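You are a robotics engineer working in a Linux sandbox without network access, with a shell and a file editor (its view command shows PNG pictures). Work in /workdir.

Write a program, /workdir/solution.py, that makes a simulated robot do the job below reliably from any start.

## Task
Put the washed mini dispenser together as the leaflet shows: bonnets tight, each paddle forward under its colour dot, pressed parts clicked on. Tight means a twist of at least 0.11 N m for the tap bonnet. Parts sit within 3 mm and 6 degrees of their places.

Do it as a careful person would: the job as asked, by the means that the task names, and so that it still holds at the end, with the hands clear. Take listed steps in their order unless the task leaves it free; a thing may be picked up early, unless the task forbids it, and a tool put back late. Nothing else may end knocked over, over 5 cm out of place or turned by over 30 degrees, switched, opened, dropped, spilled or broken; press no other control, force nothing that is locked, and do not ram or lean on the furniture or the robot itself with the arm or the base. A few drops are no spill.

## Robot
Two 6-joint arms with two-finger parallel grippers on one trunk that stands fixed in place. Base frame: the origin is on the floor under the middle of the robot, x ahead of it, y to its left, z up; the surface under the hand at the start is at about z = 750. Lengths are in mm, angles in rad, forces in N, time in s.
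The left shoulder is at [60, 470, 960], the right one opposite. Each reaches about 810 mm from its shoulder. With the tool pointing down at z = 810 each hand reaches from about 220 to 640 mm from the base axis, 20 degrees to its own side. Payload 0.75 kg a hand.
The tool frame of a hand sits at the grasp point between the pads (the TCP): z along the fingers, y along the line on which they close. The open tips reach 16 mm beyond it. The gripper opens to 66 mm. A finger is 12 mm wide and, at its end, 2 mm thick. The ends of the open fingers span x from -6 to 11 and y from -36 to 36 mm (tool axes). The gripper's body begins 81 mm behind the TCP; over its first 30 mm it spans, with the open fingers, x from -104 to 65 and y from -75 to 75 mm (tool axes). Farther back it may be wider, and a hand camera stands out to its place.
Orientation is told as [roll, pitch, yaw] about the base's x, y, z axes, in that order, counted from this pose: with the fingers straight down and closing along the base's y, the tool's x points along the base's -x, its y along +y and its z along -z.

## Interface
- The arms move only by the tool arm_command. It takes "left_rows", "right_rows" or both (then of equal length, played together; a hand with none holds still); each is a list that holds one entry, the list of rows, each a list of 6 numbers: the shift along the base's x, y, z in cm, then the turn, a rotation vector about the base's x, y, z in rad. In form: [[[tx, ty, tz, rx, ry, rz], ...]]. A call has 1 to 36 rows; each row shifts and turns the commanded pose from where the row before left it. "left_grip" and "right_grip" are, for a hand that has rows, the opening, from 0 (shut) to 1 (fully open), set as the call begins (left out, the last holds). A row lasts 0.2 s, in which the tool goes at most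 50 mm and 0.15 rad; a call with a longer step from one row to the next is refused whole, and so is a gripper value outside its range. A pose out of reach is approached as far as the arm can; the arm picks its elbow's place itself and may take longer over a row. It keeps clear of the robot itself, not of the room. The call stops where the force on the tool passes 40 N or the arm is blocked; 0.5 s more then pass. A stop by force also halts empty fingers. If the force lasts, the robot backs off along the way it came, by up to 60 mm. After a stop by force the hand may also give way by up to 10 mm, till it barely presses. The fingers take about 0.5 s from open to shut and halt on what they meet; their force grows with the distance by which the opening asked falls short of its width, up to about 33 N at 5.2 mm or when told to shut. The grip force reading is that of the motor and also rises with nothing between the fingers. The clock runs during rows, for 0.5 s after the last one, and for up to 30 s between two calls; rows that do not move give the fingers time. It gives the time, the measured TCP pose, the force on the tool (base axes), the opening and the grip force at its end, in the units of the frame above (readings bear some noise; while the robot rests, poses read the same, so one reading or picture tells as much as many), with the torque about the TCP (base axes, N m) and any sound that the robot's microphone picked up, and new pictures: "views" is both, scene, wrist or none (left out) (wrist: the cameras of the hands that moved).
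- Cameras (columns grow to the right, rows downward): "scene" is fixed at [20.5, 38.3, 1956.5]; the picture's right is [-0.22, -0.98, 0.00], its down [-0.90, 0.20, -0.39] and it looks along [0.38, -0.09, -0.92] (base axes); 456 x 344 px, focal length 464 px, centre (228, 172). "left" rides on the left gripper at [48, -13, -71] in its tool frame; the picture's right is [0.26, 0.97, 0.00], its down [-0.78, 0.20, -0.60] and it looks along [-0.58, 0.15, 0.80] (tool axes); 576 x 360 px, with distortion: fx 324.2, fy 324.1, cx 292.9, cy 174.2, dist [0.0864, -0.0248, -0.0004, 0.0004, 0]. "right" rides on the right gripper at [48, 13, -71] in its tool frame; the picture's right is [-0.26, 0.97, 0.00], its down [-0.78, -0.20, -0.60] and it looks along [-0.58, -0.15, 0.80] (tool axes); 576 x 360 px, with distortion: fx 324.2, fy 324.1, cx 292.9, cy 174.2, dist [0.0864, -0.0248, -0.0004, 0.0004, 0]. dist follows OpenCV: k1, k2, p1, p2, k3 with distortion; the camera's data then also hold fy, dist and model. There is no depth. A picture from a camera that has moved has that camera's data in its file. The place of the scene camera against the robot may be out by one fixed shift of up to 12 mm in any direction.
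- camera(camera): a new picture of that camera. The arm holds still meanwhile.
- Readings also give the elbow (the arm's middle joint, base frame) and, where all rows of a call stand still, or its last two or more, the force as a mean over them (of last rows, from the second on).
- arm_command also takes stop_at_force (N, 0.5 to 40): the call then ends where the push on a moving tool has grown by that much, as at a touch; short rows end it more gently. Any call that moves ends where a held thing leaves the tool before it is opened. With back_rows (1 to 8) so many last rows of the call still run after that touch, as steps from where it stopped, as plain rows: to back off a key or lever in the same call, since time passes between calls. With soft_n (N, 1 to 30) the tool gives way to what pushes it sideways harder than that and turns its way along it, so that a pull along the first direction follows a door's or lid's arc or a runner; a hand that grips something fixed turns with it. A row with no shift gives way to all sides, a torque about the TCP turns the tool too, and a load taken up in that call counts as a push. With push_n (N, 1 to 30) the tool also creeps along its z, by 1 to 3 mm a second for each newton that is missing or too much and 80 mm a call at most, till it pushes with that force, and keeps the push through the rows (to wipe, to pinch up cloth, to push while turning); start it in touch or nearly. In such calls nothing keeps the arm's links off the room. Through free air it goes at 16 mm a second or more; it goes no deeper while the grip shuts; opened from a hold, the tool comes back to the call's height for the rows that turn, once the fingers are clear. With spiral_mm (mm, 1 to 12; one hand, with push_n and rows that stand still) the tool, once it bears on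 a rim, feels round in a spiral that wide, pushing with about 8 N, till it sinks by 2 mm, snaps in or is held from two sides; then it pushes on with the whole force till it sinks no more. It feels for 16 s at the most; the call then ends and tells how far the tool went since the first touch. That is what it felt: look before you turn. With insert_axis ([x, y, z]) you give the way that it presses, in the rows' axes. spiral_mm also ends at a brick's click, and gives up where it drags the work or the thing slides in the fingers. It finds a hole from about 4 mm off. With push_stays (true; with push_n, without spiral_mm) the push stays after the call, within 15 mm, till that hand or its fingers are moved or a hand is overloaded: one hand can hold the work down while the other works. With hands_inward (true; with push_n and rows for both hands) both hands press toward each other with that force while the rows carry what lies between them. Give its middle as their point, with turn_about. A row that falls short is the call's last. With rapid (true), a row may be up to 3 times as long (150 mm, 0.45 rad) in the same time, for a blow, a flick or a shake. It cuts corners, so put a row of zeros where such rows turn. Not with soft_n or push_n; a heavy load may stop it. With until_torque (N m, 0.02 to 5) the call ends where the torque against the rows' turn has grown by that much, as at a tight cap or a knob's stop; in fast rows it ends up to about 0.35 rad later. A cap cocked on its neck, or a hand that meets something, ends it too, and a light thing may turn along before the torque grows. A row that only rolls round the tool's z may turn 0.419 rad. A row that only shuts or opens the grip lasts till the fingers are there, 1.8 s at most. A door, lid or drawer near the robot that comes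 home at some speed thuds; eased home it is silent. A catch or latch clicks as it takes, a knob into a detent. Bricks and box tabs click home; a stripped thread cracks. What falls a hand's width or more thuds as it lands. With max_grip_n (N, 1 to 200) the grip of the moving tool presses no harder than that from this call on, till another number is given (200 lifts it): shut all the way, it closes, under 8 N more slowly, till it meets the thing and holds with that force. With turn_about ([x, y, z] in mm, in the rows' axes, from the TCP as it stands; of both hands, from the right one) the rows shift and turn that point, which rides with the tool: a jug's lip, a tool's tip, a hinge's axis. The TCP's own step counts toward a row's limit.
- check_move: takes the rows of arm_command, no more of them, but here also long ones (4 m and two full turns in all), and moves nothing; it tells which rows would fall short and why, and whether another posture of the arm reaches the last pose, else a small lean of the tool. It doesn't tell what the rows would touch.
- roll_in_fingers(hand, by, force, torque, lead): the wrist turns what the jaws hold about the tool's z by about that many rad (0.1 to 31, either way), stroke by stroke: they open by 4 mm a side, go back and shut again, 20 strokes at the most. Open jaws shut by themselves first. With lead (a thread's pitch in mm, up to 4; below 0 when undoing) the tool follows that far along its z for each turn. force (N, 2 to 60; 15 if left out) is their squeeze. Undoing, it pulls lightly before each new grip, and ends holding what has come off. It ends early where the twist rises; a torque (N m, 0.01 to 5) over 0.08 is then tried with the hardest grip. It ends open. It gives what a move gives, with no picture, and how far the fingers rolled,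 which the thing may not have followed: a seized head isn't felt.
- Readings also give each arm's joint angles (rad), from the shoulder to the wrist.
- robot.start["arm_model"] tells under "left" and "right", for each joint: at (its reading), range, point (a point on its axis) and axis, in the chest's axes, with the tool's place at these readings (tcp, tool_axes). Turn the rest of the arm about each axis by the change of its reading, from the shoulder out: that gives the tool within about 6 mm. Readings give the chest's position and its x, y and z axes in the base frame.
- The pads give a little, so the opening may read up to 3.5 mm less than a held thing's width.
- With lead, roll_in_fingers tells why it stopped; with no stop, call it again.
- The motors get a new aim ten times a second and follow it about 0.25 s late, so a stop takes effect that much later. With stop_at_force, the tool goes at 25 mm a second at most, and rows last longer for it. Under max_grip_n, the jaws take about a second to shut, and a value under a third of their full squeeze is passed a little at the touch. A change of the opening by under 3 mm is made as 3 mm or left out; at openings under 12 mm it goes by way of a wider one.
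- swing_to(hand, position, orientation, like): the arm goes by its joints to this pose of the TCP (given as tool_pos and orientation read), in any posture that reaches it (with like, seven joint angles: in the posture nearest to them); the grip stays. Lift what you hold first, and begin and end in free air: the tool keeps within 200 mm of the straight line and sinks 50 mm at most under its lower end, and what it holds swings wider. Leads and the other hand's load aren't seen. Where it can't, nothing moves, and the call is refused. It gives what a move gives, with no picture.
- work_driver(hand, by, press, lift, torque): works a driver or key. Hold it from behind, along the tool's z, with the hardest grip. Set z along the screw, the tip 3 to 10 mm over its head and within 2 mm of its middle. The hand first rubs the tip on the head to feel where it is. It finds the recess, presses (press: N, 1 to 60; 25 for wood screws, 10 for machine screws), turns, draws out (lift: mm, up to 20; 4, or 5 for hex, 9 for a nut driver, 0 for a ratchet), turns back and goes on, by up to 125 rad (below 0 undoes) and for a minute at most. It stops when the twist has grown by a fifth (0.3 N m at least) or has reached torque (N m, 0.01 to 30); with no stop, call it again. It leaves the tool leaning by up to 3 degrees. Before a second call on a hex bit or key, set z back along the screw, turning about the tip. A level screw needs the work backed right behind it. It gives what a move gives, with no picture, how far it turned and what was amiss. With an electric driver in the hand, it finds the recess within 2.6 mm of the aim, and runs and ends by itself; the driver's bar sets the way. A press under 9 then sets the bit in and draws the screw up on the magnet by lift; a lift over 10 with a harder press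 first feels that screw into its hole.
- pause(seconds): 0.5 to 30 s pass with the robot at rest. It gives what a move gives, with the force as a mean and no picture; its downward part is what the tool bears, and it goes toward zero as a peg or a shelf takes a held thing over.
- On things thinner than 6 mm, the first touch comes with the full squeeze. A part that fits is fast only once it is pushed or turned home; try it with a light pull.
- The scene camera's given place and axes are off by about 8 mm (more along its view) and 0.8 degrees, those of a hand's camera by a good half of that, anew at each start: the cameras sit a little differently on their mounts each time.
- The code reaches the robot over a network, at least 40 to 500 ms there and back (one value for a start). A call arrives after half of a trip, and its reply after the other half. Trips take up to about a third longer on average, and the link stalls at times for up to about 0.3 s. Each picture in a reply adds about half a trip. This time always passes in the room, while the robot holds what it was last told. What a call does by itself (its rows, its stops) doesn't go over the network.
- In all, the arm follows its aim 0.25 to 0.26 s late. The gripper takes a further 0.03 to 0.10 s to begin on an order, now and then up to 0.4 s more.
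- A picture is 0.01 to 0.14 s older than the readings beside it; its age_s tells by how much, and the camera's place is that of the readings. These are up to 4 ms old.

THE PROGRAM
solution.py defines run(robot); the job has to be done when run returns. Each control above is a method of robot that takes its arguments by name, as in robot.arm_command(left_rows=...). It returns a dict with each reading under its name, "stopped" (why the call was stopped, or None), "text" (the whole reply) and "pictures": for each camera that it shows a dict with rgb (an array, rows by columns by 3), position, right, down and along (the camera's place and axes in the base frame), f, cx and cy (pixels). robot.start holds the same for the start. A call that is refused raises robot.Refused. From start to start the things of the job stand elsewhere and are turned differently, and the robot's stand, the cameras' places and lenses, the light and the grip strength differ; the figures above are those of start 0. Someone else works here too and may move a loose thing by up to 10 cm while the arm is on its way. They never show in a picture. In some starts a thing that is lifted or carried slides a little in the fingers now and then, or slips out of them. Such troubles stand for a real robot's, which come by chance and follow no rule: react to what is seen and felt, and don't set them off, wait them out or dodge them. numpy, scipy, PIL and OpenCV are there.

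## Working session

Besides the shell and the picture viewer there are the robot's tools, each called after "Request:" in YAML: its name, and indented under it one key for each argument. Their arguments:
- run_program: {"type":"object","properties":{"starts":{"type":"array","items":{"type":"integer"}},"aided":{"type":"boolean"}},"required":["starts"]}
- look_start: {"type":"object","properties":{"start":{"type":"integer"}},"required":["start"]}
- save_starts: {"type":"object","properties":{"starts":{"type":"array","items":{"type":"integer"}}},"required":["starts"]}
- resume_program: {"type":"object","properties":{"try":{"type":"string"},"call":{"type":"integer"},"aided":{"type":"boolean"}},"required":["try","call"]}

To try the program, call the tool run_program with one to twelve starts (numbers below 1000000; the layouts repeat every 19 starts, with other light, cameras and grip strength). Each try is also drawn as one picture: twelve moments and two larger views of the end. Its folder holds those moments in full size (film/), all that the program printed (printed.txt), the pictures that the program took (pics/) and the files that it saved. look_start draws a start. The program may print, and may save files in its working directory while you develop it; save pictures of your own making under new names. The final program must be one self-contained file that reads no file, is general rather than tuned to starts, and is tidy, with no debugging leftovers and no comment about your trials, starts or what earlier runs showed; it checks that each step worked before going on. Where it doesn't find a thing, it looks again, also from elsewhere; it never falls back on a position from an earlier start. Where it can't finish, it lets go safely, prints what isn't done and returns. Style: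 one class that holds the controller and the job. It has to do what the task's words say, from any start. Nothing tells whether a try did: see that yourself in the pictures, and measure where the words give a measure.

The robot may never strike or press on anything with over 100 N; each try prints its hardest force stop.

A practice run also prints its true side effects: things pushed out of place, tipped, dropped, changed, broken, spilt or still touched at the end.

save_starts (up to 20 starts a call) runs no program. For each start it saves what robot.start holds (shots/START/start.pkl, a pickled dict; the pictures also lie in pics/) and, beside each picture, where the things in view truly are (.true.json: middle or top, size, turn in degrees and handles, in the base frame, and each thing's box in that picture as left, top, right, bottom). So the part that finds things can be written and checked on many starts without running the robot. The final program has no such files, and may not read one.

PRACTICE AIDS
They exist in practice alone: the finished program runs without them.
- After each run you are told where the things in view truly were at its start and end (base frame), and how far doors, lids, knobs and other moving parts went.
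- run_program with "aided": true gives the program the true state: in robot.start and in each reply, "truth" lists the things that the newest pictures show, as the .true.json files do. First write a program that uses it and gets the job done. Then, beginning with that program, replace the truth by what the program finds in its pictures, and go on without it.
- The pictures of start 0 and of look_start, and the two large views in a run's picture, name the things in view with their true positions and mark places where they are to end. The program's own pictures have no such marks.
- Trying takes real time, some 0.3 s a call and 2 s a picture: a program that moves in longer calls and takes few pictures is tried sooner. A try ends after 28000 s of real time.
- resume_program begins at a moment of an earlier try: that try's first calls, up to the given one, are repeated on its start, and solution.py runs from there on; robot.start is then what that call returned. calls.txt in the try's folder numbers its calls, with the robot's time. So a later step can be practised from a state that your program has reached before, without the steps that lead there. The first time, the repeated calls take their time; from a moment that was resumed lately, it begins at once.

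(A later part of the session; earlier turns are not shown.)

```bash
cd /workdir; cat src/f_fnd.py src/g_hnd.py
```

```text
    # ------------------------------------------------------------ finding things

    def on_level(self, view, pixel, height):
        """Where a pixel's line of sight meets a level."""
        camera = self.where(view.arm.camera)
        ray = camera[:3, :3] @ sight(view, pixel)
        return camera[:3, 3] + ray * (height - camera[2, 3]) / min(ray[2], -0.02)

    def spot_dispenser(self, view):
        """Looks for the red dot with the blue dot beside it, and for the rest of the dispenser round them."""
        dots, blobs = np.array(list(DOTS.values())), []
        for strength in (view.tint[..., 0], view.tint[..., 1] - view.tint[..., 0]):
            _, _, stats, centres = cv2.connectedComponentsWithStats(np.uint8(strength > 0.4) & view.free)
            blobs.append(centres[(stats[:, 4] > 25) & (stats[:, 4] < 1200)])
        for pixels in product(*blobs):
            red, blue = (self.on_level(view, pixel, TABLE + dots[0, 2]) for pixel in pixels)
            yaw = heading(red - blue) - np.pi / 2
            if abs(norm(red - blue) / norm(dots[0] - dots[1]) - 1) > 0.3 or abs(yaw) > 0.8:
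                continue

            def through_dots(guess, doubt):
                points = carried(guess, dots)
                rows = pixel_slopes(view, points, guess).reshape(4, 6)
                cover = inv(inv(doubt) + rows.T @ rows)
                return Record(step=cover @ rows.T @ (pixels - project(view, points)).ravel(), cover=cover)

            before = self.state.copy(), self.cover.copy()
            self.put(self.dispenser, frame((red + blue) / 2, yaw * UP) @ frame(-dots.mean(0)), doubts(60, 0.01, 0.01, 15))
            self.learn(view, self.dispenser, through_dots)
            if self.observe(view, self.dispenser, least=0.75):
                return True
            (self.state, self.cover), self.dispenser.anchor = before, None
        return False

    def find_dispenser(self, arm):
        for y, azimuth in ((-75, 0), (-75, -0.3), (-75, 0.3), (-220, 0), (40, 0)):
            pose = self.viewpoint(arm, np.array([200, y, 1150]), 0, 35 * DEG, azimuth, low=0.3)
            if self.travel(arm, self.joints_for(arm, pose)) and self.spot_dispenser(self.snap(arm)):
                return True
        return False

    def calibrate(self, arm, swings):
        """Pictures of the dispenser from several postures tell the arm's errors."""
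        seen = 0
        for spot, distance, slope, swing in swings:
            view = self.look(arm, carried(self.where(self.dispenser), spot), distance, slope * DEG, swing * DEG)
            if view is not None and self.observe(view, self.dispenser):
                bright = view.tint[view.smooth[..., 1] > np.median(view.smooth[..., 1])]
                seen += 1
                arm.white += (np.median(bright, axis=0) - arm.white) / seen
        return seen

    def likeness(self, view, part, pixels):
        """From 0 to 1, how well the picture has the part's colour at those pixels."""
        off = norm(lookup(view.tint, pixels) - view.arm.white - part.kind.tint, axis=-1)
        grainy = np.minimum(lookup(view.grain, pixels) / part.kind.grain, 1) * lookup(view.free, pixels)
        return grainy * np.exp(-0.5 * (off / (0.09 + 0.25 * norm(part.kind.tint))) ** 2)

    def sightings(self, view, part):
        """Free places on the table where the picture has the part's colour and outline, the likeliest first."""
        shape, camera, floor = part.shape, self.where(view.arm.camera), TRAY_FLOOR + part.kind.floor
        into, size = inv(camera), (shape.high - shape.low)[:2].min()
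        spacing = np.clip(size / 9, 2.0, 5.0)
        places = np.mgrid[-400:400:spacing, -400:400:spacing, 0:1].reshape(3, -1).T + [*camera[:2, 3], floor]
        seen = carried(into, places)
        places = places[(seen[:, 2] > 40) & (norm(seen, axis=1) < 270 + 4 * size)
                        & (lookup(view.free, project(view, seen)) > 0)]
        taken = np.vstack([carried(self.where(thing), thing.shape.points) for thing in self.things
                           if thing is not part and thing.anchor is not None and thing.parent is None])
        places = places[np.isinf(cKDTree(taken).query(places + 8 * UP, distance_upper_bound=9)[0])]
        found = []
        for yaw in np.arange(0, 360 / part.kind.turns, 9) if part.kind.turns else [0]:
            rest = spun(yaw * DEG)
            probes = carried(into, places[:, None] + carried(rest, part.kind.probes))
            colour = self.likeness(view, part, project(view, probes)).mean(1)
            spots, colour = places[colour > 0.4], colour[colour > 0.4]
            cells = np.unique(np.round(spots / 90), axis=0, return_inverse=True)[1].ravel()
            for group, fitting in ((spots[cells == cell], colour[cells == cell]) for cell in set(cells)):
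                middle = group.mean(0)
                points, directions = outline(view, shape, into @ frame(middle) @ rest, count=25, masked=False)
                pixels = project(view, points + ((group - middle) @ into[:3, :3].T)[:, None])
                merit = edginess(view, pixels, across(view, points, directions)[1], 2.5 if size > 22 else 1.2).mean(1)
                merit *= np.sqrt(fitting)
                found += [(merit[best], frame(group[best]) @ rest) for best in np.argsort(-merit)[:40]]
        chosen = []
        for merit, pose in sorted(found, key=lambda item: -item[0]):
            if merit > 0.15 and all(norm(pose[:3, 3] - other[:3, 3]) > 10 for other in chosen) and len(chosen) < 4:
                chosen.append(pose)
        return chosen

    def search(self, view, part):
        """Whether the part is anywhere in the picture; if so, its estimate starts anew there."""
        doubt = doubts(4, 1.5, 2, 7 if part.kind.turns else 0.1)
        best, into = (0.7 if part.name == "spring" else 0.8, None), inv(self.where(view.arm.camera))
        for pose in self.sightings(view, part):
            axes = np.kron(np.eye(2), into[:3, :3])
            fit = match(view, part.shape, into @ pose, axes @ np.diag(doubt ** 2) @ axes.T, self.blockers(view, part))
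            whole = len(outline(view, part.shape, into @ pose, masked=False)[0])
            self.last_fit = fit
            if fit and fit.count > 0.7 * whole:
                seen = nudged(into @ pose, fit.step)
                colour = self.likeness(view, part, project(view, carried(seen, part.kind.probes))).mean()
                best = max(best, (fit.share - max(0.65 - colour, 0), inv(into) @ seen), key=lambda found: found[0])
        if best[1] is None:
            return False
        self.put(part, frame((*best[1][:2, 3], TRAY_FLOOR + part.kind.floor)) @ spun(heading(best[1][:2, 0])), doubt)
        if not self.observe(view, part):
            self.forget(part)
        return part.anchor is not None

    def survey(self, arm, spots, parts):
        """Looks at one spot after another till all these parts are found."""
        for spot in spots:
            if all(part.anchor is not None for part in parts):
                break
            view = self.look(arm, spot, 250, 62 * DEG)
            if view is not None:
                for part in self.review(view, self.loose()):
                    self.forget(part)
                for part in parts:
                    if part.anchor is None:
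                        self.search(view, part)
        return all(part.anchor is not None for part in parts)

    def shown(self, view, thing):
        """The share of a thing's outline that should show in a picture."""
        pose = inv(self.where(view.arm.camera)) @ self.where(thing)
        whole = outline(view, thing.shape, pose, masked=False)[0]
        return len(outline(view, thing.shape, pose, self.blockers(view, thing))[0]) / max(len(whole), 25)

    def review(self, view, things):
        """Corrects the estimates of those things that show well; gives the ones that aren't where they were."""
        return [thing for thing in things
                if thing.anchor is not None and self.shown(view, thing) > 0.6 and not self.observe(view, thing)]

    def loose(self):
        return [part for part in self.parts if part.parent is None]

    def forget(self, part):
        """The part isn't where it was thought to be; that place is the first to look at."""
        part.hint = np.r_[self.where(part)[:2, 3], TRAY_FLOOR]
        part.anchor, part.parent, part.shape = None, None, part.kind.shape

    def locate(self, part):
        """Looks for a part where it last was, then all over the trays and the table before the dispenser."""
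        first = self.left if part in self.parts[:4] else self.right
        spots = [(arm, carried(self.where(self.surroundings), spot)) for arm in (first, self.other(first)) for spot in SPOTS[arm.name]]
        if part.hint is not None:
            near = self.left if part.hint[1] > 130 else self.right
            spots = [(near, part.hint + [x, y, 0]) for x, y in ((0, 0), (-50, -60), (-50, 60), (60, 0))] + spots
        for arm, spot in spots:
            if part.anchor is None and self.park(self.other(arm)):
                self.survey(arm, [spot], [part])
        return self.park(self.left) and part.anchor is not None

    def check_dispenser(self, view, base=None, but=None):
        """Corrects the estimates of the dispenser, which may have been nudged, and of the parts on it.

        A base is a part that counts even where little of it shows.
        """
        self.track(view, self.dispenser, doubts(5, 0, 0, 1.5), least=0.7)
        for part in self.parts:
            if part is not but and part.parent not in (None, self.left, self.right) and (part is base or self.shown(view, part) > 0.6):
                self.observe(view, part)

    # ------------------------------------------------------------ handling parts

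    def merits(self, arm, tools, width, tree):
        """How well the arm can take each of these tool poses; minus infinity where it can't."""
        joints = self.joints_for(arm, tools)
        merit = np.full(len(tools), -np.inf)
        able = ((joints > WORK_LOW) & (joints < WORK_HIGH)).all(1)
        if able.any():
            q, room = joints[able], self.clearances(arm, joints[able], tree, width)
            merit[able] = np.where(room > -1, np.minimum(room, 4) - np.maximum([1.1, 0.75] - q[:, [2, 4]], 0) @ [8, 12]
                                   - 1.0 * np.abs(q[:, 3]) - 0.7 * np.abs(q[:, 5]), -np.inf)
        return merit

    def resting(self, part):
        """A loose part's pose, set level."""
        pose = self.where(part)
        return frame(carried(pose, part.kind.hold)) @ spun(heading(pose[:2, 0])) @ frame(-part.kind.hold)

    def plan(self, arm, part, start, goal):
        """The best way to take a part from one pose to another: the tool's pose at the start, and its merit."""
        kind, tree = part.kind, self.obstacles(arm, but=[part])
        azimuths = [-90 * DEG, 90 * DEG] if part.name == "pan" else np.arange(-60, 61, 20) * DEG if kind.turns == 1 else [0]
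        spins = np.array([spun(angle) for angle in np.linspace(0, 2 * np.pi, kind.turns or 24, endpoint=False)])
        starts, ends = start @ spins, goal @ spins
        own = part.shape.points[(norm(part.shape.points - kind.hold, axis=1) > 17) & (part.shape.points[:, 2] > kind.hold[2] - 3)]
        around = cKDTree(np.vstack([tree.data, carried(start, own)]), balanced_tree=False)
        best = Record(merit=-np.inf, log=None)
        for azimuth, lean in product(azimuths, LEANS):
            grasp = frame(kind.hold) @ tool_axes(azimuth, lean) @ frame(-PINCH)
            there = self.merits(arm, ends @ grasp, kind.width + 7, tree)
            if there.max() > -np.inf:
                here = self.merits(arm, starts @ grasp, opening(part), around)
                merit = here.max() + there.max() - 3 * lean
                if merit > best.merit:
                    best = Record(merit=merit, arm=arm, tool=starts[here.argmax()] @ grasp, spin=spins[here.argmax()])
                    best.log = f'lean {lean / DEG:.0f} here {here.max():.1f} there {there.max():.1f} q {self.joints_for(arm, ends[there.argmax()] @ grasp)}'
        self.log('plan', arm.name, part.name, best.log)
        return best

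    def holds(self, arm, part):
        return -4.5 < arm.width - part.kind.width < 2.5

    def inspect(self, view, part):
        """Whether the held part shows in the fingers, where it may have slid."""
        return self.holds(view.arm, part) and self.track(view, part, np.r_[5, 0.3, 5, np.array([3, 10, 3]) * DEG])

    def take(self, part, plan):
        """Picks a part up. False, with the hand empty and clear, if the part wasn't there or didn't stay."""
        arm, offset = plan.arm, inv(self.resting(part)) @ plan.tool
        near = self.joints_for(arm, np.array([raised(plan.tool @ frame(-back * UP), up) for back, up in ((32, 14), (10, 30), (0, 22))]))
        if not self.travel(arm, near[np.minimum(self.clearances(arm, near, self.obstacles(arm), 66), 3).argmax()], grip=66):
            return False
        view = self.snap(arm)
        if not self.observe(view, part):
            self.forget(part)
            return False
        self.review(view, [other for other in self.loose() if other is not part])
        tool = self.resting(part) @ offset
        self.follow(arm, [self.above(arm, tool, PINCH, 16)], grip=opening(part), pace=12.0)
        self.steer(arm, PINCH, carried(tool, PINCH) + 2 * UP)
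        self.settle(arm, PINCH, carried(tool, PINCH), within=1.0, tries=2)
        self.log('at grasp', step_to(self.where(arm), tool) * DG)
        self.grip(arm, 0, max_grip_n=SQUEEZE.get(part.name, 200))
        self.log('width', arm.width, self.reply[arm.name + '_grip_force'])
        if not self.holds(arm, part):
            self.withdraw(arm, opening(part))
            self.forget(part)
            return False
        held = inv(self.where(arm)) @ self.where(part) @ plan.spin
        if not part.kind.turns:
            held = held @ spun(heading(held[1, :2]) - np.pi / 2)
        part.shape = part.kind.pinched
        held[1, 3] -= carried(held, part.kind.hold)[1]
        self.put(part, held, np.r_[1.0, 0.5, 0.7, np.array([2, 3, 2]) * DEG], arm)
        self.follow(arm, [self.lifted(arm, arm.joints, PINCH, 35)], pace=10.0)
        return self.inspect(self.snap(arm), part)

    def withdraw(self, arm, width):
        """Opens the fingers that far, and draws them up and back."""
        self.grip(arm, width)
        self.glide(arm, raised(self.where(arm) @ frame((0, 0, -15)), 22), pace=10.0)

    def release(self, arm, part, base=None):
        """Lets go of a part where it stands, on the table or on that thing, and has a look at it."""
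        self.relax(arm)
        pose = self.resting(part) if base is None else inv(self.where(base)) @ self.resting(part)
        part.shape = part.kind.shape
        self.put(part, pose, doubts(1.5, 3, 2, 2 if part.kind.turns else 0.1), base)
        self.withdraw(arm, part.kind.width + 14)
        return self.confirm(arm, part)

    def confirm(self, arm, part):
        """Whether a part is about where it was left; a second look is taken from farther off."""
        view = self.snap(arm, grip=66)
        for attempt in range(2):
            if attempt:
                view = self.look(arm, carried(self.where(part), part.kind.hold), 200, 55 * DEG)
            if view is not None:
                if part.parent is not None:
                    self.check_dispenser(view, but=part)
                if self.track(view, part, attempt * doubts(5, 5, 4, 4)) if attempt else self.observe(view, part):
                    return True
        self.forget(part)
        return False

    def foot(self, arm, part):
        """The held part's origin, in the tool's frame."""
        return (inv(self.where(arm)) @ self.where(part))[:3, 3]

    def tool_for(self, arm, part, pose):
        """The tool's pose that gives the held part this pose."""
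        return pose @ inv(self.where(part)) @ self.where(arm)

    def best_spin(self, arm, part, pose):
        """Of the turns in which the held part looks the same, the one in which the arm can best set it there; or None."""
        spins = np.array([spun(angle) for angle in np.linspace(0, 2 * np.pi, part.kind.turns or 36, endpoint=False)])
        merit = self.merits(arm, self.tool_for(arm, part, pose @ spins), part.kind.width + 4, self.obstacles(arm))
        self.log('spin merit', merit.max())
        return spins[merit.argmax()] if merit.max() > -np.inf else None

    def set_down(self, arm, part, pose):
        """Sets the held part on the table."""
        spin = self.best_spin(arm, part, pose)
        if spin is None or not self.travel(arm, self.above(arm, self.tool_for(arm, part, pose @ spin), self.foot(arm, part), 20)):
            return False
        for height, force in ((4, 0), (-3, 2)):
            self.steer(arm, self.foot(arm, part), pose[:3, 3] + height * UP, -force * UP)
            self.state_of('set', arm, part, pose @ spin)
        return self.release(arm, part)

    def best_tool(self, arm, spot, point, width, but=()):
        """The best tool pose that has this point of the tool at a spot, or None."""
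        toward = heading(spot - SHOULDER[arm.name])
        tools = np.array([frame(spot) @ tool_axes(toward + swing, lean) @ frame(-point)
                          for lean, swing in product(LEANS, np.arange(-60, 61, 15) * DEG)])
        merit = self.merits(arm, tools, width, self.obstacles(arm, but)) + 2 * np.abs(tools[:, 2, 2])
        self.log('tool merit', merit.max(), self.joints_for(arm, tools[merit.argmax()]), np.arccos(-tools[merit.argmax()][2, 2]) / DEG)
        return tools[merit.argmax()] if merit.max() > -np.inf else None

    def spare_spot(self, part, yaw=0.0):
        """A free place on the table before the dispenser, where both arms reach."""
        table, points = self.where(self.surroundings), carried(spun(yaw), part.shape.points[::5])
        tree = cKDTree(np.vstack([carried(self.where(thing), thing.shape.points) for thing in self.things
                                  if thing is not part and thing.anchor is not None]), balanced_tree=False)

        def drawback(spot):
            place, room = carried(table, spot), tree.query(carried(table, points + spot), distance_upper_bound=40)[0].min()
            left, right = (norm((place - shoulder)[:2]) for shoulder in SHOULDER.values())
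            cramped = 3 * max(-195 - spot[0], 0) + 3 * max(300 - place[0], 0)
            return max(left - 30, right) + cramped - 2 * min(room, 30) - 20 * min(room, 7)

        return table @ frame(min(product(range(-220, -149, 5), range(-60, 101, 10), [0]), key=drawback), yaw * UP)

    def free_hand(self, arm, spot=None):
        """Sets down what the hand still holds, or notes that it is gone."""
        for part in (part for part in self.parts if part.parent is arm):
            if self.holds(arm, part):
                self.set_down(arm, part, self.spare_spot(part) if spot is None else spot)
            else:
                self.forget(part)

    def relay(self, part, goal):
        """Sets a part down where the right hand can best take it to its goal."""
        spot = max((self.spare_spot(part, yaw * DEG) for yaw in ((0, 10, 20, 30) if part.kind.turns else [0])),
                   key=lambda spot: self.plan(self.right, part, spot, goal).merit)
        plan = max((self.plan(arm, part, self.resting(part), spot) for arm in (self.left, self.right)), key=lambda plan: plan.merit)
        if plan.merit > -np.inf and self.park(self.other(plan.arm)):
            self.take(part, plan)
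            self.free_hand(plan.arm, spot)
            self.park(self.left)

    def shift(self, arm, way):
        """Slides the dispenser that far over the table, by its blue tap."""
        def spot():
            return carried(self.where(self.dispenser), TAPS["blue"] - 11 * UP)

        tool = self.best_tool(arm, spot(), PINCH, 42)
        if tool is None or not self.travel(arm, self.above(arm, tool, PINCH, 30), grip=42):
            return
        self.check_dispenser(self.snap(arm))
        self.settle(arm, PINCH, spot(), within=1.5, tries=3)
        self.grip(arm, 0, max_grip_n=200)
        start = self.where(arm)
        for _ in range(3):
            left = (start[:3, 3] + way - self.where(arm)[:3, 3]) @ unit(way)
            if left > 3:
                self.glide(arm, frame(way) @ start, force=10 * unit(way), pace=4.0)
                self.state_of(f'shift {step_to(start, self.where(arm)) * DG} {self.true("disp")}', arm)
        self.relax(arm)
        went = step_to(start, self.where(arm))[:3] * [1, 1, 0]
        self.put(self.dispenser, frame(went) @ self.where(self.dispenser), doubts(5, 0.01, 0.01, 3))
        self.withdraw(arm, 46)
        self.calibrate(arm, VIEWS["right"][:3])
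```

```bash
cd /workdir; cat src/h_job.py; cat dev/devkit.py dev/xc.py dev/x10.py dev/xr.sh dev/mk.sh
```

```text
    # ------------------------------------------------------------ fitting parts

    def place(self, seat, offset=(0, 0, 0)):
        """The pose of a part in its seat, or that far off it."""
        return self.where(seat.base) @ seat.pose @ frame(offset)

    def misfit(self, part, seat):
        """The step from a seat to the part, in the seat's frame; turns in which the part looks the same don't count."""
        pose = inv(self.place(seat)) @ self.where(part)
        period = 2 * np.pi / (part.kind.turns or 1000)
        return np.r_[pose[:3, 3], pose[:2, 2], (heading(pose[:2, 0]) + period / 2) % period - period / 2]

    def bring(self, arm, part, seat):
        """Holds the part just over where it enters its seat."""
        spin = self.best_spin(arm, part, self.place(seat, seat.stop))
        if spin is None:
            return False

        def joints(height):
            tool = self.tool_for(arm, part, self.place(seat, seat.entry - 3 * UP) @ spin)
            return self.above(arm, tool, self.foot(arm, part), height)

        def check():
            view = self.snap(arm)
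            self.check_dispenser(view, seat.base)
            return self.inspect(view, part)

        for _ in range(3):
            if not (self.travel(arm, joints(28)) and check()):
                return False
            self.state_of('seen', arm, part, seat)
            self.follow(arm, [joints(14)], pace=5.0)
            self.steer(arm, self.foot(arm, part), self.place(seat, seat.entry + 5 * UP)[:3, 3])
            if not check():
                return False
            self.state_of('seen', arm, part, seat)
            if norm(self.misfit(part, seat)[3:5]) < 3.5 * DEG:
                break
        twist = self.misfit(part, seat)[5] / self.where(arm)[2, 2]
        if abs(twist) > 0.5 * DEG:
            self.follow(arm, [arm.joints - twist * np.eye(6)[5]], pace=3.0)
        off = self.settle(arm, self.foot(arm, part), self.place(seat, seat.entry + 3 * UP)[:3, 3])
        self.state_of('settled', arm, part, seat)
        return off < 2

    def lower(self, arm, part, seat, drop, force):
        """Takes the held part that much farther down, pushing with that force if it meets something. Gives its height."""
        offset = np.r_[seat.stop[:2], max(self.misfit(part, seat)[2] - drop, seat.stop[2])]
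        self.steer(arm, self.foot(arm, part), self.place(seat, offset)[:3, 3], -force * UP)
        self.state_of(f'lower {drop} {force}', arm, part, seat)
        return self.misfit(part, seat)[2] - seat.stop[2]

    def insert(self, arm, part, seat):
        """Takes the held part from its seat's entry to where the hand lets go. False if it bears on the rim."""
        force, height = 0, self.misfit(part, seat)[2] - seat.stop[2]
        while height > 2 and force < 8 and self.holds(arm, part):
            before, height = height, self.lower(arm, part, seat, 8, force)
            force += 2.5 * (before - height < 2)
        return height < max(3.5, 0.5 * (seat.entry - seat.stop)[2]) and self.holds(arm, part)

    def press(self, arm, part, seat):
        """Presses a part down with the shut fingertips till it clicks."""
        top, height = carried(self.place(seat), part.shape.high * UP), max(self.misfit(part, seat)[2], 0)
        tool = self.best_tool(arm, top, HEEL, 0, [part])
        if tool is None or not self.travel(arm, self.above(arm, tool, HEEL, height + 14), grip=0):
            return
        self.settle(arm, HEEL, top + (height + 4) * UP, within=1.5, tries=2)
        for force in PUSHES:
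            if not self.clicked:
                self.steer(arm, HEEL, top, -force * UP)
                self.state_of(f'press {force} {carried(self.where(arm), HEEL) - top}', arm)
        self.relax(arm)
        self.loosen(part, doubts(0.5, 5, 1, 0))
        self.follow(arm, [self.lifted(arm, arm.joints, HEEL, 30)], pace=10.0)

    def push_in(self, arm, part, seat):
        """Pushes the pan home with the shut fingertips."""
        ahead, way = self.place(seat)[:3, 0], -self.misfit(part, seat)[0]
        tool = self.best_tool(arm, self.place(seat, (part.shape.low[0], 0, 13))[:3, 3], TOE, 0, [part])
        if tool is None or not self.travel(arm, self.joints_for(arm, frame(-(way + 16) * ahead) @ tool), grip=0):
            return
        for force in (2, 6):
            self.glide(arm, tool, force=force * ahead, pace=4.0)
            self.state_of(f'push in {force} {step_to(tool, self.where(arm)) * DG} {self.true("pan")} {self.true("disp")}', arm)
        short = min(step_to(tool, self.where(arm))[:3] @ ahead + 1, 0)
        self.put(part, seat.pose @ frame((short, 0, 0)), doubts(1.5, 0.5, 0.5, 1), seat.base)
        self.glide(arm, frame(-25 * ahead + 20 * UP) @ self.where(arm), pace=10.0)

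    def screw(self, arm, part, seat):
        """Turns a bonnet down stroke by stroke, till the twist rises with it all the way down. Ends with open fingers."""
        tool = inv(self.place(seat)) @ self.where(arm)
        grasp = frame(part.kind.hold) @ tool_axes(0, np.arccos(-tool[2, 2])) @ frame(-PINCH)
        width, angles = part.kind.width + 10, np.arange(-64, 65, 8) * DEG

        def poses(height, turns):
            return self.place(seat, height * UP) @ np.array([spun(turn) for turn in turns]) @ grasp

        merit = self.merits(arm, poses(0, angles), width, self.obstacles(arm))
        runs = np.cumsum(merit < merit.max() - 5)
        angles = angles[(runs == runs[merit.argmax()]) & (merit >= merit.max() - 5)]
        self.log('strokes', angles[[0, -1]] / DEG, merit)
        height, turns, tight = THREAD, angles[angles < max(heading(tool[:2, 1]) - np.pi / 2, angles[0] + 0.01)], False
        for stroke in range(int(40 / max(np.ptp(angles), 0.5))):
            self.follow(arm, self.joints_for(arm, poses(height, turns[::-1])), force=-3 * UP, grip=0, wait=4, until_torque=0.22)
            resisted = bool(self.reply["stopped"]) or self.reply[arm.name + "_torque"][2] > 0.2
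            self.state_of(f'stroke {stroke} {height:.1f} {self.reply[arm.name + "_torque"]} {self.true("bonnet", self.place(seat)[:3, 3])}', arm)
            height = max(height - PITCH * np.ptp(turns) / (2 * np.pi), 0)
            self.put(part, seat.pose @ frame(height * UP), doubts(0.3, 2, 0.7, 0.1), seat.base)
            self.follow(arm, self.joints_for(arm, poses(height, angles[1:])), grip=width, wait=2, rest=1)
            if resisted or stroke % 4 == 0 or height < 0.5:
                view = self.snap(arm)
                self.check_dispenser(view, but=part)
                if not self.observe(view, part):
                    return False
                height = self.misfit(part, seat)[2]
                self.log('bonnet', self.misfit(part, seat) * DG)
                if resisted and height < 0.8 and tight:
                    return True
                tight = resisted and height < 0.8
            turns = angles[:-1]
        return False

    def secure(self, arm, part, seat):
        """Makes an inserted part fast in its own way, and lets go of it. False if that didn't work."""
        self.clicked = False
        if seat.way == "screw":
            tight = self.screw(arm, part, seat)
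            self.withdraw(arm, part.kind.width + 14)
            return tight and self.seated(part, seat)
        for force in PUSHES if seat.way == "press" and not seat.stop[2] else ():
            if not self.clicked:
                self.lower(arm, part, seat, 3, force)
        if not self.release(arm, part, seat.base):
            return False
        self.log('let go', self.misfit(part, seat) * DG, self.true(part.name, self.where(part)[:3, 3]))
        for _ in range(2):
            astray = (np.abs(self.misfit(part, seat)) > [40 if seat.way == "slide" else 5, 5, 12, 0.15, 0.15, 0.07]).any()
            if seat.way == "lay" or astray or self.seated(part, seat):
                break
            (self.push_in if seat.way == "slide" else self.press)(arm, part, seat)
            if not self.confirm(arm, part):
                return False
        return self.seated(part, seat)

    def seated(self, part, seat):
        """Whether a part shows in its seat. A click is needed where one is due; it vouches for the last millimetres."""
        misfit = self.misfit(part, seat)
        self.log('misfit', part.name, misfit * DG, self.true(part.name, self.where(part)[:3, 3]), self.true('disp'))
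        slack = 2 if seat.way == "press" or part.name == "spring" else 1
        return ((self.clicked or seat.way != "press") and norm(misfit[:3]) < 2.8 * slack
                and norm(misfit[3:5]) < 5 * slack * DEG and abs(misfit[5]) < 4.5 * DEG)

    def fit(self, seat, spares):
        """Fits one of these parts in its seat, trying anew after what goes wrong; gives that part, or None."""
        arm, wanted = self.right, -5
        for attempt in range(7):
            part = min(spares, key=lambda part: (part.anchor is None, part.parent is None))
            if part.anchor is None and not self.locate(part):
                return None
            if part.parent is not arm:
                plan = self.plan(arm, part, self.resting(part), self.place(seat, seat.stop))
                if part.parent is None and plan.merit <= wanted:
                    self.relay(part, self.place(seat, seat.stop))
                    wanted = -np.inf
                    continue
                if plan.merit == -np.inf or not self.take(part, plan):
                    self.free_hand(arm)
                    continue
            brought = self.bring(arm, part, seat)
            if brought and self.insert(arm, part, seat):
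                if self.secure(arm, part, seat):
                    return part
            else:
                self.relax(arm)
                if attempt % 3 == 2 or not (brought and self.holds(arm, part)):
                    self.free_hand(arm)
        return None

    # ------------------------------------------------------------ the job

    def seats(self):
        """The leaflet's steps. entry is where a part first meets its seat, and stop where the hand lets go of it."""
        def seat(name, place, way, entry, stop=(0, 0, 0), base=self.dispenser):
            return Record(name=name, base=base, pose=frame(place), way=way, entry=np.array(entry), stop=np.array(stop))

        def at_taps(name, height, way, entry, stop=0):
            return [seat(name.format(colour), (*tap[:2], height), way, entry * UP, stop * UP) for colour, tap in TAPS.items()]

        collar, pan = self.parts[1], self.parts[4]
        return [seat("baffle", PEG - 14.5 * UP, "press", 15 * UP, 8 * UP), seat("collar", TANK - 39 * UP, "lay", 14 * UP),
                seat("spike", 8 * UP, "press", 14 * UP, base=collar), seat("filter", BOSS - 8.8 * UP, "press", 10 * UP),
                seat("pan", (-89.2, 0, 8), "slide", (-26, 0, 10), (-26, 0, 0)), seat("grille", 18 * UP, "lay", 6 * UP, base=pan),
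                *at_taps("plunger", 150, "lay", 17), *at_taps("spring", 164.3, "lay", 38, 8),
                *at_taps("bonnet", 158.8, "screw", 21, THREAD), *at_taps("{} paddle", 186.2, "press", 16)]

    def get_bearings(self):
        """Finds the dispenser and its parts, and learns the errors of arms and cameras on the way."""
        for arm in (self.right, self.left):
            self.calibrate_camera(self.take_view(arm))
        if not (self.park(self.left) and self.find_dispenser(self.right)):
            return False
        for arm, parts in ((self.right, self.parts[4:]), (self.left, self.parts[:4])):
            self.calibrate(arm, VIEWS[arm.name])
            if arm is self.right:
                self.put(self.surroundings, self.where(self.dispenser), doubts(0.1, 0.1, 0.01, 0.01))
            self.survey(arm, carried(self.where(self.surroundings), SPOTS[arm.name][:6]), parts)
            self.park(arm)
        return True

    def draw_near(self):
        """Slides the dispenser toward the right arm where its tank is too far off."""
        pose = self.where(self.dispenser)
        beyond = norm((carried(pose, TANK) - SHOULDER["right"] - self.state[self.right.index[6:9]])[:2]) - TANK_REACH
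        self.log('beyond', beyond)
        if beyond > 15:
            self.shift(self.right, pose[:3, :3] @ [-0.96, -0.4, 0] * beyond)

    def slide_back(self):
        """Slides the dispenser back to near where it stood."""
        for _ in range(2):
            way = step_to(self.where(self.dispenser), self.where(self.surroundings))[:3] * [1, 1, 0]
            self.log('displaced', way)
            if norm(way) > 38:
                self.shift(self.right, way - 25 * unit(way))

    def work(self):
        """Does the job; gives the steps that are left."""
        steps, spares = self.seats(), list(self.parts)
        if self.get_bearings():
            self.checkpoint('surveyed')
            self.draw_near()
            while steps:
                if steps[0].way == "slide":
                    self.slide_back()
                self.tag = steps[0].name
                part = self.fit(steps[0], [part for part in spares if part.name == steps[0].name])
                if part is None:
                    break
                spares.remove(part)
                steps.pop(0)
        return steps


import pickle, time, traceback, os
np.set_printoptions(linewidth=200, suppress=True, precision=2)
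DG = np.array([1, 1, 1, 57.3, 57.3, 57.3])


class Loader(pickle.Unpickler):
    def persistent_load(s, i): return Record


class Counted:
    def __init__(s, robot):
        s.robot, s.start, s.Refused, s.n, s.calls, s.truth, s.owner = robot, robot.start, robot.Refused, 0, [], {}, None
        s.note(robot.start)

    def note(s, r):
        for t in r.get('truth') or []:
            L = s.truth.setdefault(t['name'], [])
            L[:] = [u for u in L if np.linalg.norm(np.subtract(u['centre'], t['centre'])) > 12 and t['name'] in ('tap spring', 'tap plunger', 'tap bonnet', 'parts tray')][-3:] + [t]

    def __getattr__(s, name):
        f = getattr(s.robot, name)
        def g(**kw):
            t = time.time(); r = f(**kw); s.n += 1; s.note(r)
            s.calls.append(dict(n=s.n, name=name, kw=kw, real=time.time() - t, reply={k: v for k, v in r.items() if k != 'pictures'}))
            for l in r['text'].split('\n'):
                if s.owner and not l.startswith(('t:', 'left_', 'right_', 'chest', 'right joints', 'left joints', 'taken', 'stops so far')): s.owner.log('   >>', l[:300])
            return r
        return g


class Dev(Assembler):
    def __init__(s, robot):
        s.pics = []; s.tag = ''; s.t0 = time.time(); s.lines = open('dev.txt', 'w')
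        super().__init__(Counted(robot))

    def log(s, *a):
        print(f"[{s.robot.n} {time.time()-s.t0:.0f}s]", *a, file=s.lines, flush=True)

    def take_view(s, arm):
        v = super().take_view(arm); picture = s.reply['pictures'][arm.name]; v.no = len(s.pics)
        s.pics.append(dict(tag=s.tag, h=arm.name, pic=picture, n=s.robot.n, width=arm.width, joints=arm.joints, cam=s.where(arm.camera), tool=s.where(arm), fits=[],
                           things={i: s.where(t) for i, t in enumerate(s.things) if t.anchor is not None}, truth=s.robot.calls[-1]['reply'].get('truth') if s.robot.calls else None))
        return v

    def observe(s, view, thing, *a, **k):
        ok = super().observe(view, thing, *a, **k); f = s.last_fit; name = getattr(thing, 'name', 'fingers')
        s.log('pic', view.no, view.arm.name, name, 'OK' if ok else 'NO', f and f"share {f.share:.2f} n {f.count} surprise {f.surprise:.1f} step {f.step*DG}")
        s.pics[view.no]['fits'].append((name, bool(ok), inv(s.where(view.arm.camera)) @ s.where(thing)))
        s.pics[view.no]['cam'] = s.where(view.arm.camera); s.pics[view.no]['tool'] = s.where(view.arm)
        return ok

    def state_of(s, tag, arm, part=None, goal=None):
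        r = s.reply
        s.log(tag, 'F', np.array(r[arm.name + '_contact_force']), 'w', arm.width, 'q3 %.2f' % arm.joints[2], 'lag', ((arm.aim - command(arm.joints)) * 1e3).round(),
              *(['part', (s.misfit(part, goal) if isinstance(goal, Record) else step_to(goal, s.where(part))) * DG] if part else []), 'Tz', r[arm.name + '_torque'][2], s.true(part.name, s.where(part)[:3, 3]) if part else '', '')

    def true(s, name, near=None):
        L = [t for t in s.reply.get('truth') or [] if name in t['name']]
        if near is not None: L = sorted(L, key=lambda t: norm(t['centre'] - near))[:1]
        return ' '.join(f"<{t['centre']} yaw {t.get('yaw')} tilt {t.get('tilt')} z {t.get('foot_top_z')}>" for t in L)

    def checkpoint(s, name):
        d = {k: v for k, v in vars(s).items() if k not in ('robot', 'pics', 'lines', 't0', 'last_fit')}
        pickle.dump(d, open(f'cp_{s.robot.n}.pkl', 'wb')); s.log('CHECKPOINT', name, s.robot.n)

    def dump(s):
        pickle.dump(dict(pics=s.pics, calls=s.robot.calls, start=s.robot.start), open('log.pkl', 'wb'))


def run(robot):
    if globals().get('RESUME'):
        j = Dev.__new__(Dev); j.pics = []; j.clicked = False; j.t0 = time.time(); j.lines = open('dev.txt', 'w'); j.robot = Counted(robot)
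        vars(j).update(Loader(open('/workdir/runs/' + RESUME + '.pkl', 'rb')).load()); j.robot.n = int(RESUME.split('_')[-1])
        for p in j.parts: p.kind = KINDS[p.name]; p.shape = p.kind.pinched if p.parent in (j.left, j.right) else p.kind.shape
        j.dispenser.shape = dispenser_model()
    else:
        j = Dev(robot)
    j.robot.owner = j
    try:
        experiment(j)
    except Exception:
        traceback.print_exc(); j.log(traceback.format_exc())
    j.dump(); print('calls', j.robot.n, 'pics', len(j.pics), 'real', round(time.time() - j.t0))
def steps_from(j, first, last=14, skip=()):
    steps = j.seats()
    if not hasattr(j, 'done'): j.done = {}
    for k in range(first, last):
        if k in skip: continue
        j.tag = steps[k].name; j.log('STEP', k, j.tag)
        if k == 4: j.slide_back()
        part = j.fit(steps[k], [p for p in j.parts if p.name == steps[k].name and p.number not in j.done.values()])
        if part is None: j.log('FAILED', k); return
        j.done[k] = part.number; j.checkpoint(f'done {k} {j.tag}')
    j.log('FINISHED')

def experiment(j):
    j.log('bearings', j.get_bearings()); j.checkpoint('surveyed')
    j.draw_near(); j.checkpoint('near')
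    steps_from(j, 0)
#!/bin/bash
# xr.sh RUN/cp_N firststep [last] : build a resume experiment
cd /workdir; cat > dev/x11.py <<F

RESUME = '$1'
def experiment(j):
    steps_from(j, $2, ${3:-14})
F
dev/mk.sh x11
#!/bin/bash
cd /workdir; cat src/[a-y]_*.py dev/devkit.py dev/xc.py dev/$1.py > solution.py; python3 -c "import solution"
```

```bash
cd /workdir; cp -r src src_ctx8; cat dev/dry.py dev/d1.py dev/v.sh; dev/xr.sh 028_start3/cp_271 5; sed -i 's/for attempt in range(7)/for attempt in range(3)/' solution.py; tail -8 solution.py; ls runs | tail -8
```

```text
# kinematic dry run: perfect arm, perfect sight
exec(open('/workdir/dev/load.py').read())
import json
NAMES={'tank baffle':'baffle','bottle collar':'collar','bottle spike':'spike','air filter':'filter','drip pan':'pan','drip grille':'grille','tap plunger':'plunger','tap spring':'spring','tap bonnet':'bonnet','red paddle':'red paddle','blue paddle':'blue paddle'}
NOMINAL=[('pan',(62,-295)),('grille',(-24,-295)),('plunger',(-158,-183)),('plunger',(-96,-183)),('spring',(-158,-233)),('spring',(-96,-233)),('bonnet',(-158,-289)),('bonnet',(-96,-289)),('red paddle',(-106,-347)),('blue paddle',(-106,-407)),('collar',(-100,250)),('baffle',(40,240)),('spike',(-105,385)),('filter',(5,375))]
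class Fake:
    Refused=Exception
    def __init__(s,n): s.start=pickle.load(open(f'/workdir/shots/{n}/start.pkl','rb'))
class Dry(Assembler):
    verbose=False
    def __init__(s,n,shift=(0,0)):
        super().__init__(Fake(n)); s.calls=0; s.rows=0; s.reply=dict(s.reply); s.seen={}
        T=[]
        for f in glob.glob(f'/workdir/shots/{n}/pics/*.true.json'):
            t=json.load(open(f)); t=t if isinstance(t,list) else t['things']
            T+=[u for u in t if not any(u['name']==v['name'] and norm(np.subtract(u['centre'],v['centre']))<5 for v in T)]
        d=[t for t in T if t['name']=='mini dispenser'][0]; sh=np.r_[shift,0]
        s.D=frame(np.r_[d['centre'][:2],TABLE]+sh)@spun((d['yaw']+90)*DEG)
        for p in s.parts:
            c=[t for t in T if NAMES.get(t['name'])==p.name]
            if c:
                t=c[0]; T.remove(t); pose=frame(np.r_[t['centre'][:2],TRAY_FLOOR+p.kind.floor]+sh)@spun((t['yaw']+90)*DEG)
                if 'paddle' in p.name: pose=pose@frame((19.5,0,0))
            else:
                for nm,xy in NOMINAL:
                    pose=frame(s.D[:3,3]+[*xy,4+p.kind.floor])
                    if nm==p.name and all(norm(pose[:2,3]-q[:2,3])>25 for q in s.seen.values()): break
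            s.seen[p.number]=pose
    def log(s,*a):
        if s.verbose: print('   ',*a)
    def state_of(s,*a): pass
    def true(s,*a): return ''
    def checkpoint(s,*a): pass
    def take_view(s,arm): return Record(arm=arm,tint=np.zeros((2,2,2)),smooth=np.arange(12.).reshape(2,2,3))
    def snap(s,arm,grip=None):
        if grip is not None: arm.width=grip
        s.calls+=1; return s.take_view(arm)
    def observe(s,view,thing,*a,**k): return True
    def track(s,*a,**k): return True
    def review(s,view,things): return []
    def shown(s,*a): return 0
    def spot_dispenser(s,view): s.put(s.dispenser,s.D,np.ones(6)); return True
    def search(s,view,part): s.put(part,s.seen[part.number],np.ones(6)); return True
    def adapt(s,*a): pass
    def send(s,arm,steps,grip=None,**o):
        s.calls+=1; s.rows+=len(steps)
        if grip is not None:
            near=[p for p in s.parts if p.anchor is not None and norm(carried(s.where(p),[p.kind.hold,p.kind.hold*[-1,-1,1]])-carried(s.where(arm),PINCH),axis=1).min()<9]
            arm.width=max(grip,near[0].kind.width-1 if near else 0)
        return True
    def follow(s,arm,path,force=None,**o):
        r=super().follow(arm,path,force,**o); arm.joints=np.array(path[-1]); return r
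    def screw(s,arm,part,seat):
        s.reply['stopped']='x'; s.reply['right_torque']=[0,0,0]; return super().screw(arm,part,seat)
    def release(s,arm,part,base=None):
        r=super().release(arm,part,base)
        if part.name in('baffle','spring') and base is not None: part.anchor[2,3]-=8
        return r
    def steer(s,arm,point,place,force=None,**o):
        for _ in range(3):
            q=arm.joints.copy(); q[FINE]+=np.linalg.solve(s.leverage(arm,q,point)[:,FINE],place-carried(s.where(arm),point)); arm.joints=q
        s.calls+=1; s.rows+=6
        if force is not None and force[2]<-15: s.clicked=True
        return True
exec(open('/workdir/dev/dry.py').read()); exec(open('/workdir/dev/xc.py').read()); exec(open('/workdir/dev/x10.py').read())
for n in sys.argv[1:]:
    j=Dry(int(n)); j.verbose=True; t=time.time(); print('=== start',n)
    experiment(j); print('total',j.calls,j.rows,time.time()-t)
#!/bin/bash
# v.sh RUN [from-pattern] : compact log
sed -n "/${2:-.}/,\$p" /workdir/runs/$1/dev.txt | cut -c1-230 | sed 's/  */ /g; s/\[ /[/g; s/ \]/]/g; s/ [0-9]*s\]/]/' | grep -v "${3:-dispenser OK}"
        part = j.fit(steps[k], [p for p in j.parts if p.name == steps[k].name and p.number not in j.done.values()])
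        if part is None: j.log('FAILED', k); return
        j.done[k] = part.number; j.checkpoint(f'done {k} {j.tag}')
    j.log('FINISHED')

RESUME = '028_start3/cp_271'
def experiment(j):
    steps_from(j, 5, 14)
021_start6
022_start3
023_start3
024_start3
025_start3
026_start3
027_start3
028_start3
```

```bash
cd /workdir; mkdir -p tmp/dry; cp solution.py tmp/dry/sol_a.py; head -12 dev/load.py; (for n in 0 1 2 3 4 5 6 9 10 11 12 13 14 15 16 17 18; do timeout 400 python3 dev/d1.py $n > tmp/dry/$n.txt 2>&1; done) > /dev/null 2>&1 &
sleep 1; echo started
```

```text
import sys,glob,pickle,time,os
os.environ.setdefault('OMP_NUM_THREADS','1')
sys.path.insert(0,'/workdir/dev')
SRC=''.join(open(f).read() for f in sorted(glob.glob('/workdir/src/[a-y]_*.py')))
open('/workdir/tmp/all.py','w').write(SRC)
exec(compile(SRC,'/workdir/tmp/all.py','exec'))
np.set_printoptions(linewidth=200,suppress=True,precision=2)
DG=np.array([1,1,1,57.3,57.3,57.3])
def overlay(view,items,box=None,scale=2,rot=True,gain=True,dots=True):
    """items: (shape, pose in camera, blockers)"""
    im=view.rgb.copy()
    if box is None: box=(0,0,576,360)
started
```

Request:
resume_program:
  try: "028_start3"
  call: 271
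  aided: true

```text
start 3: the program ran to its end; ended at 1080 s after 145 calls; force stops 0; side effects: none; picture: runs/029_start3/film.png
truly, at the start (base frame, mm): mini dispenser middle [466.0, -3.0, 870.0], turned -94.0 degrees; bottle collar middle [350.0, 260.0, 778.0], turned -90.0 degrees; tap plunger middle [293.0, -173.0, 780.0], turned -90.0 degrees; tap spring middle [293.0, -223.0, 763.0], turned -90.0 degrees; tap plunger middle [355.0, -173.0, 780.0], turned -90.0 degrees; tap spring middle [355.0, -223.0, 763.0], turned -90.0 degrees; drip pan middle [513.0, -285.0, 766.0], turned -90.0 degrees; drip grille middle [427.0, -285.0, 769.0], turned -90.0 degrees; tank baffle middle [510.0, 465.0, 770.0], turned 167.0 degrees; bottle spike middle [345.0, 395.0, 773.0], turned -90.0 degrees; air filter middle [401.0, 386.0, 764.0], turned -128.0 degrees; tap bonnet middle [293.0, -279.0, 767.0], turned -90.0 degrees; red paddle middle [325.0, -337.0, 764.0], turned -90.0 degrees; tap bonnet middle [355.0, -279.0, 767.0], turned -90.0 degrees; blue paddle middle [325.0, -397.0, 764.0], turned -90.0 degrees; parts tray middle [405.0, -285.0, 756.0], turned -90.0 degrees
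truly, at the end (base frame, mm): mini dispenser middle [466.0, -3.0, 870.0], turned -94.0 degrees; bottle collar middle [507.0, -6.0, 964.0], turned 138.0 degrees; tap plunger middle [381.0, 54.0, 927.0], turned -167.0 degrees; tap spring middle [376.0, 48.0, 942.0], turned 10.0 degrees; tap plunger middle [372.0, -44.0, 926.0], turned -78.0 degrees; tap spring middle [374.0, 44.0, 927.0], turned 175.0 degrees; drip pan middle [377.0, 4.0, 770.0], turned -94.0 degrees; drip grille middle [377.0, 4.0, 783.0], turned -95.0 degrees; bottle spike middle [507.0, -6.0, 968.0], turned -62.0 degrees; air filter middle [561.0, -86.0, 990.0], turned -108.0 degrees; tap bonnet middle [293.0, -279.0, 767.0], turned -90.0 degrees; red paddle middle [325.0, -337.0, 764.0], turned -90.0 degrees; parts tray middle [405.0, 305.0, 756.0], turned -90.0 degrees; parts tray middle [405.0, -285.0, 756.0], turned -90.0 degrees
calls 416 pics 31 real 544
```

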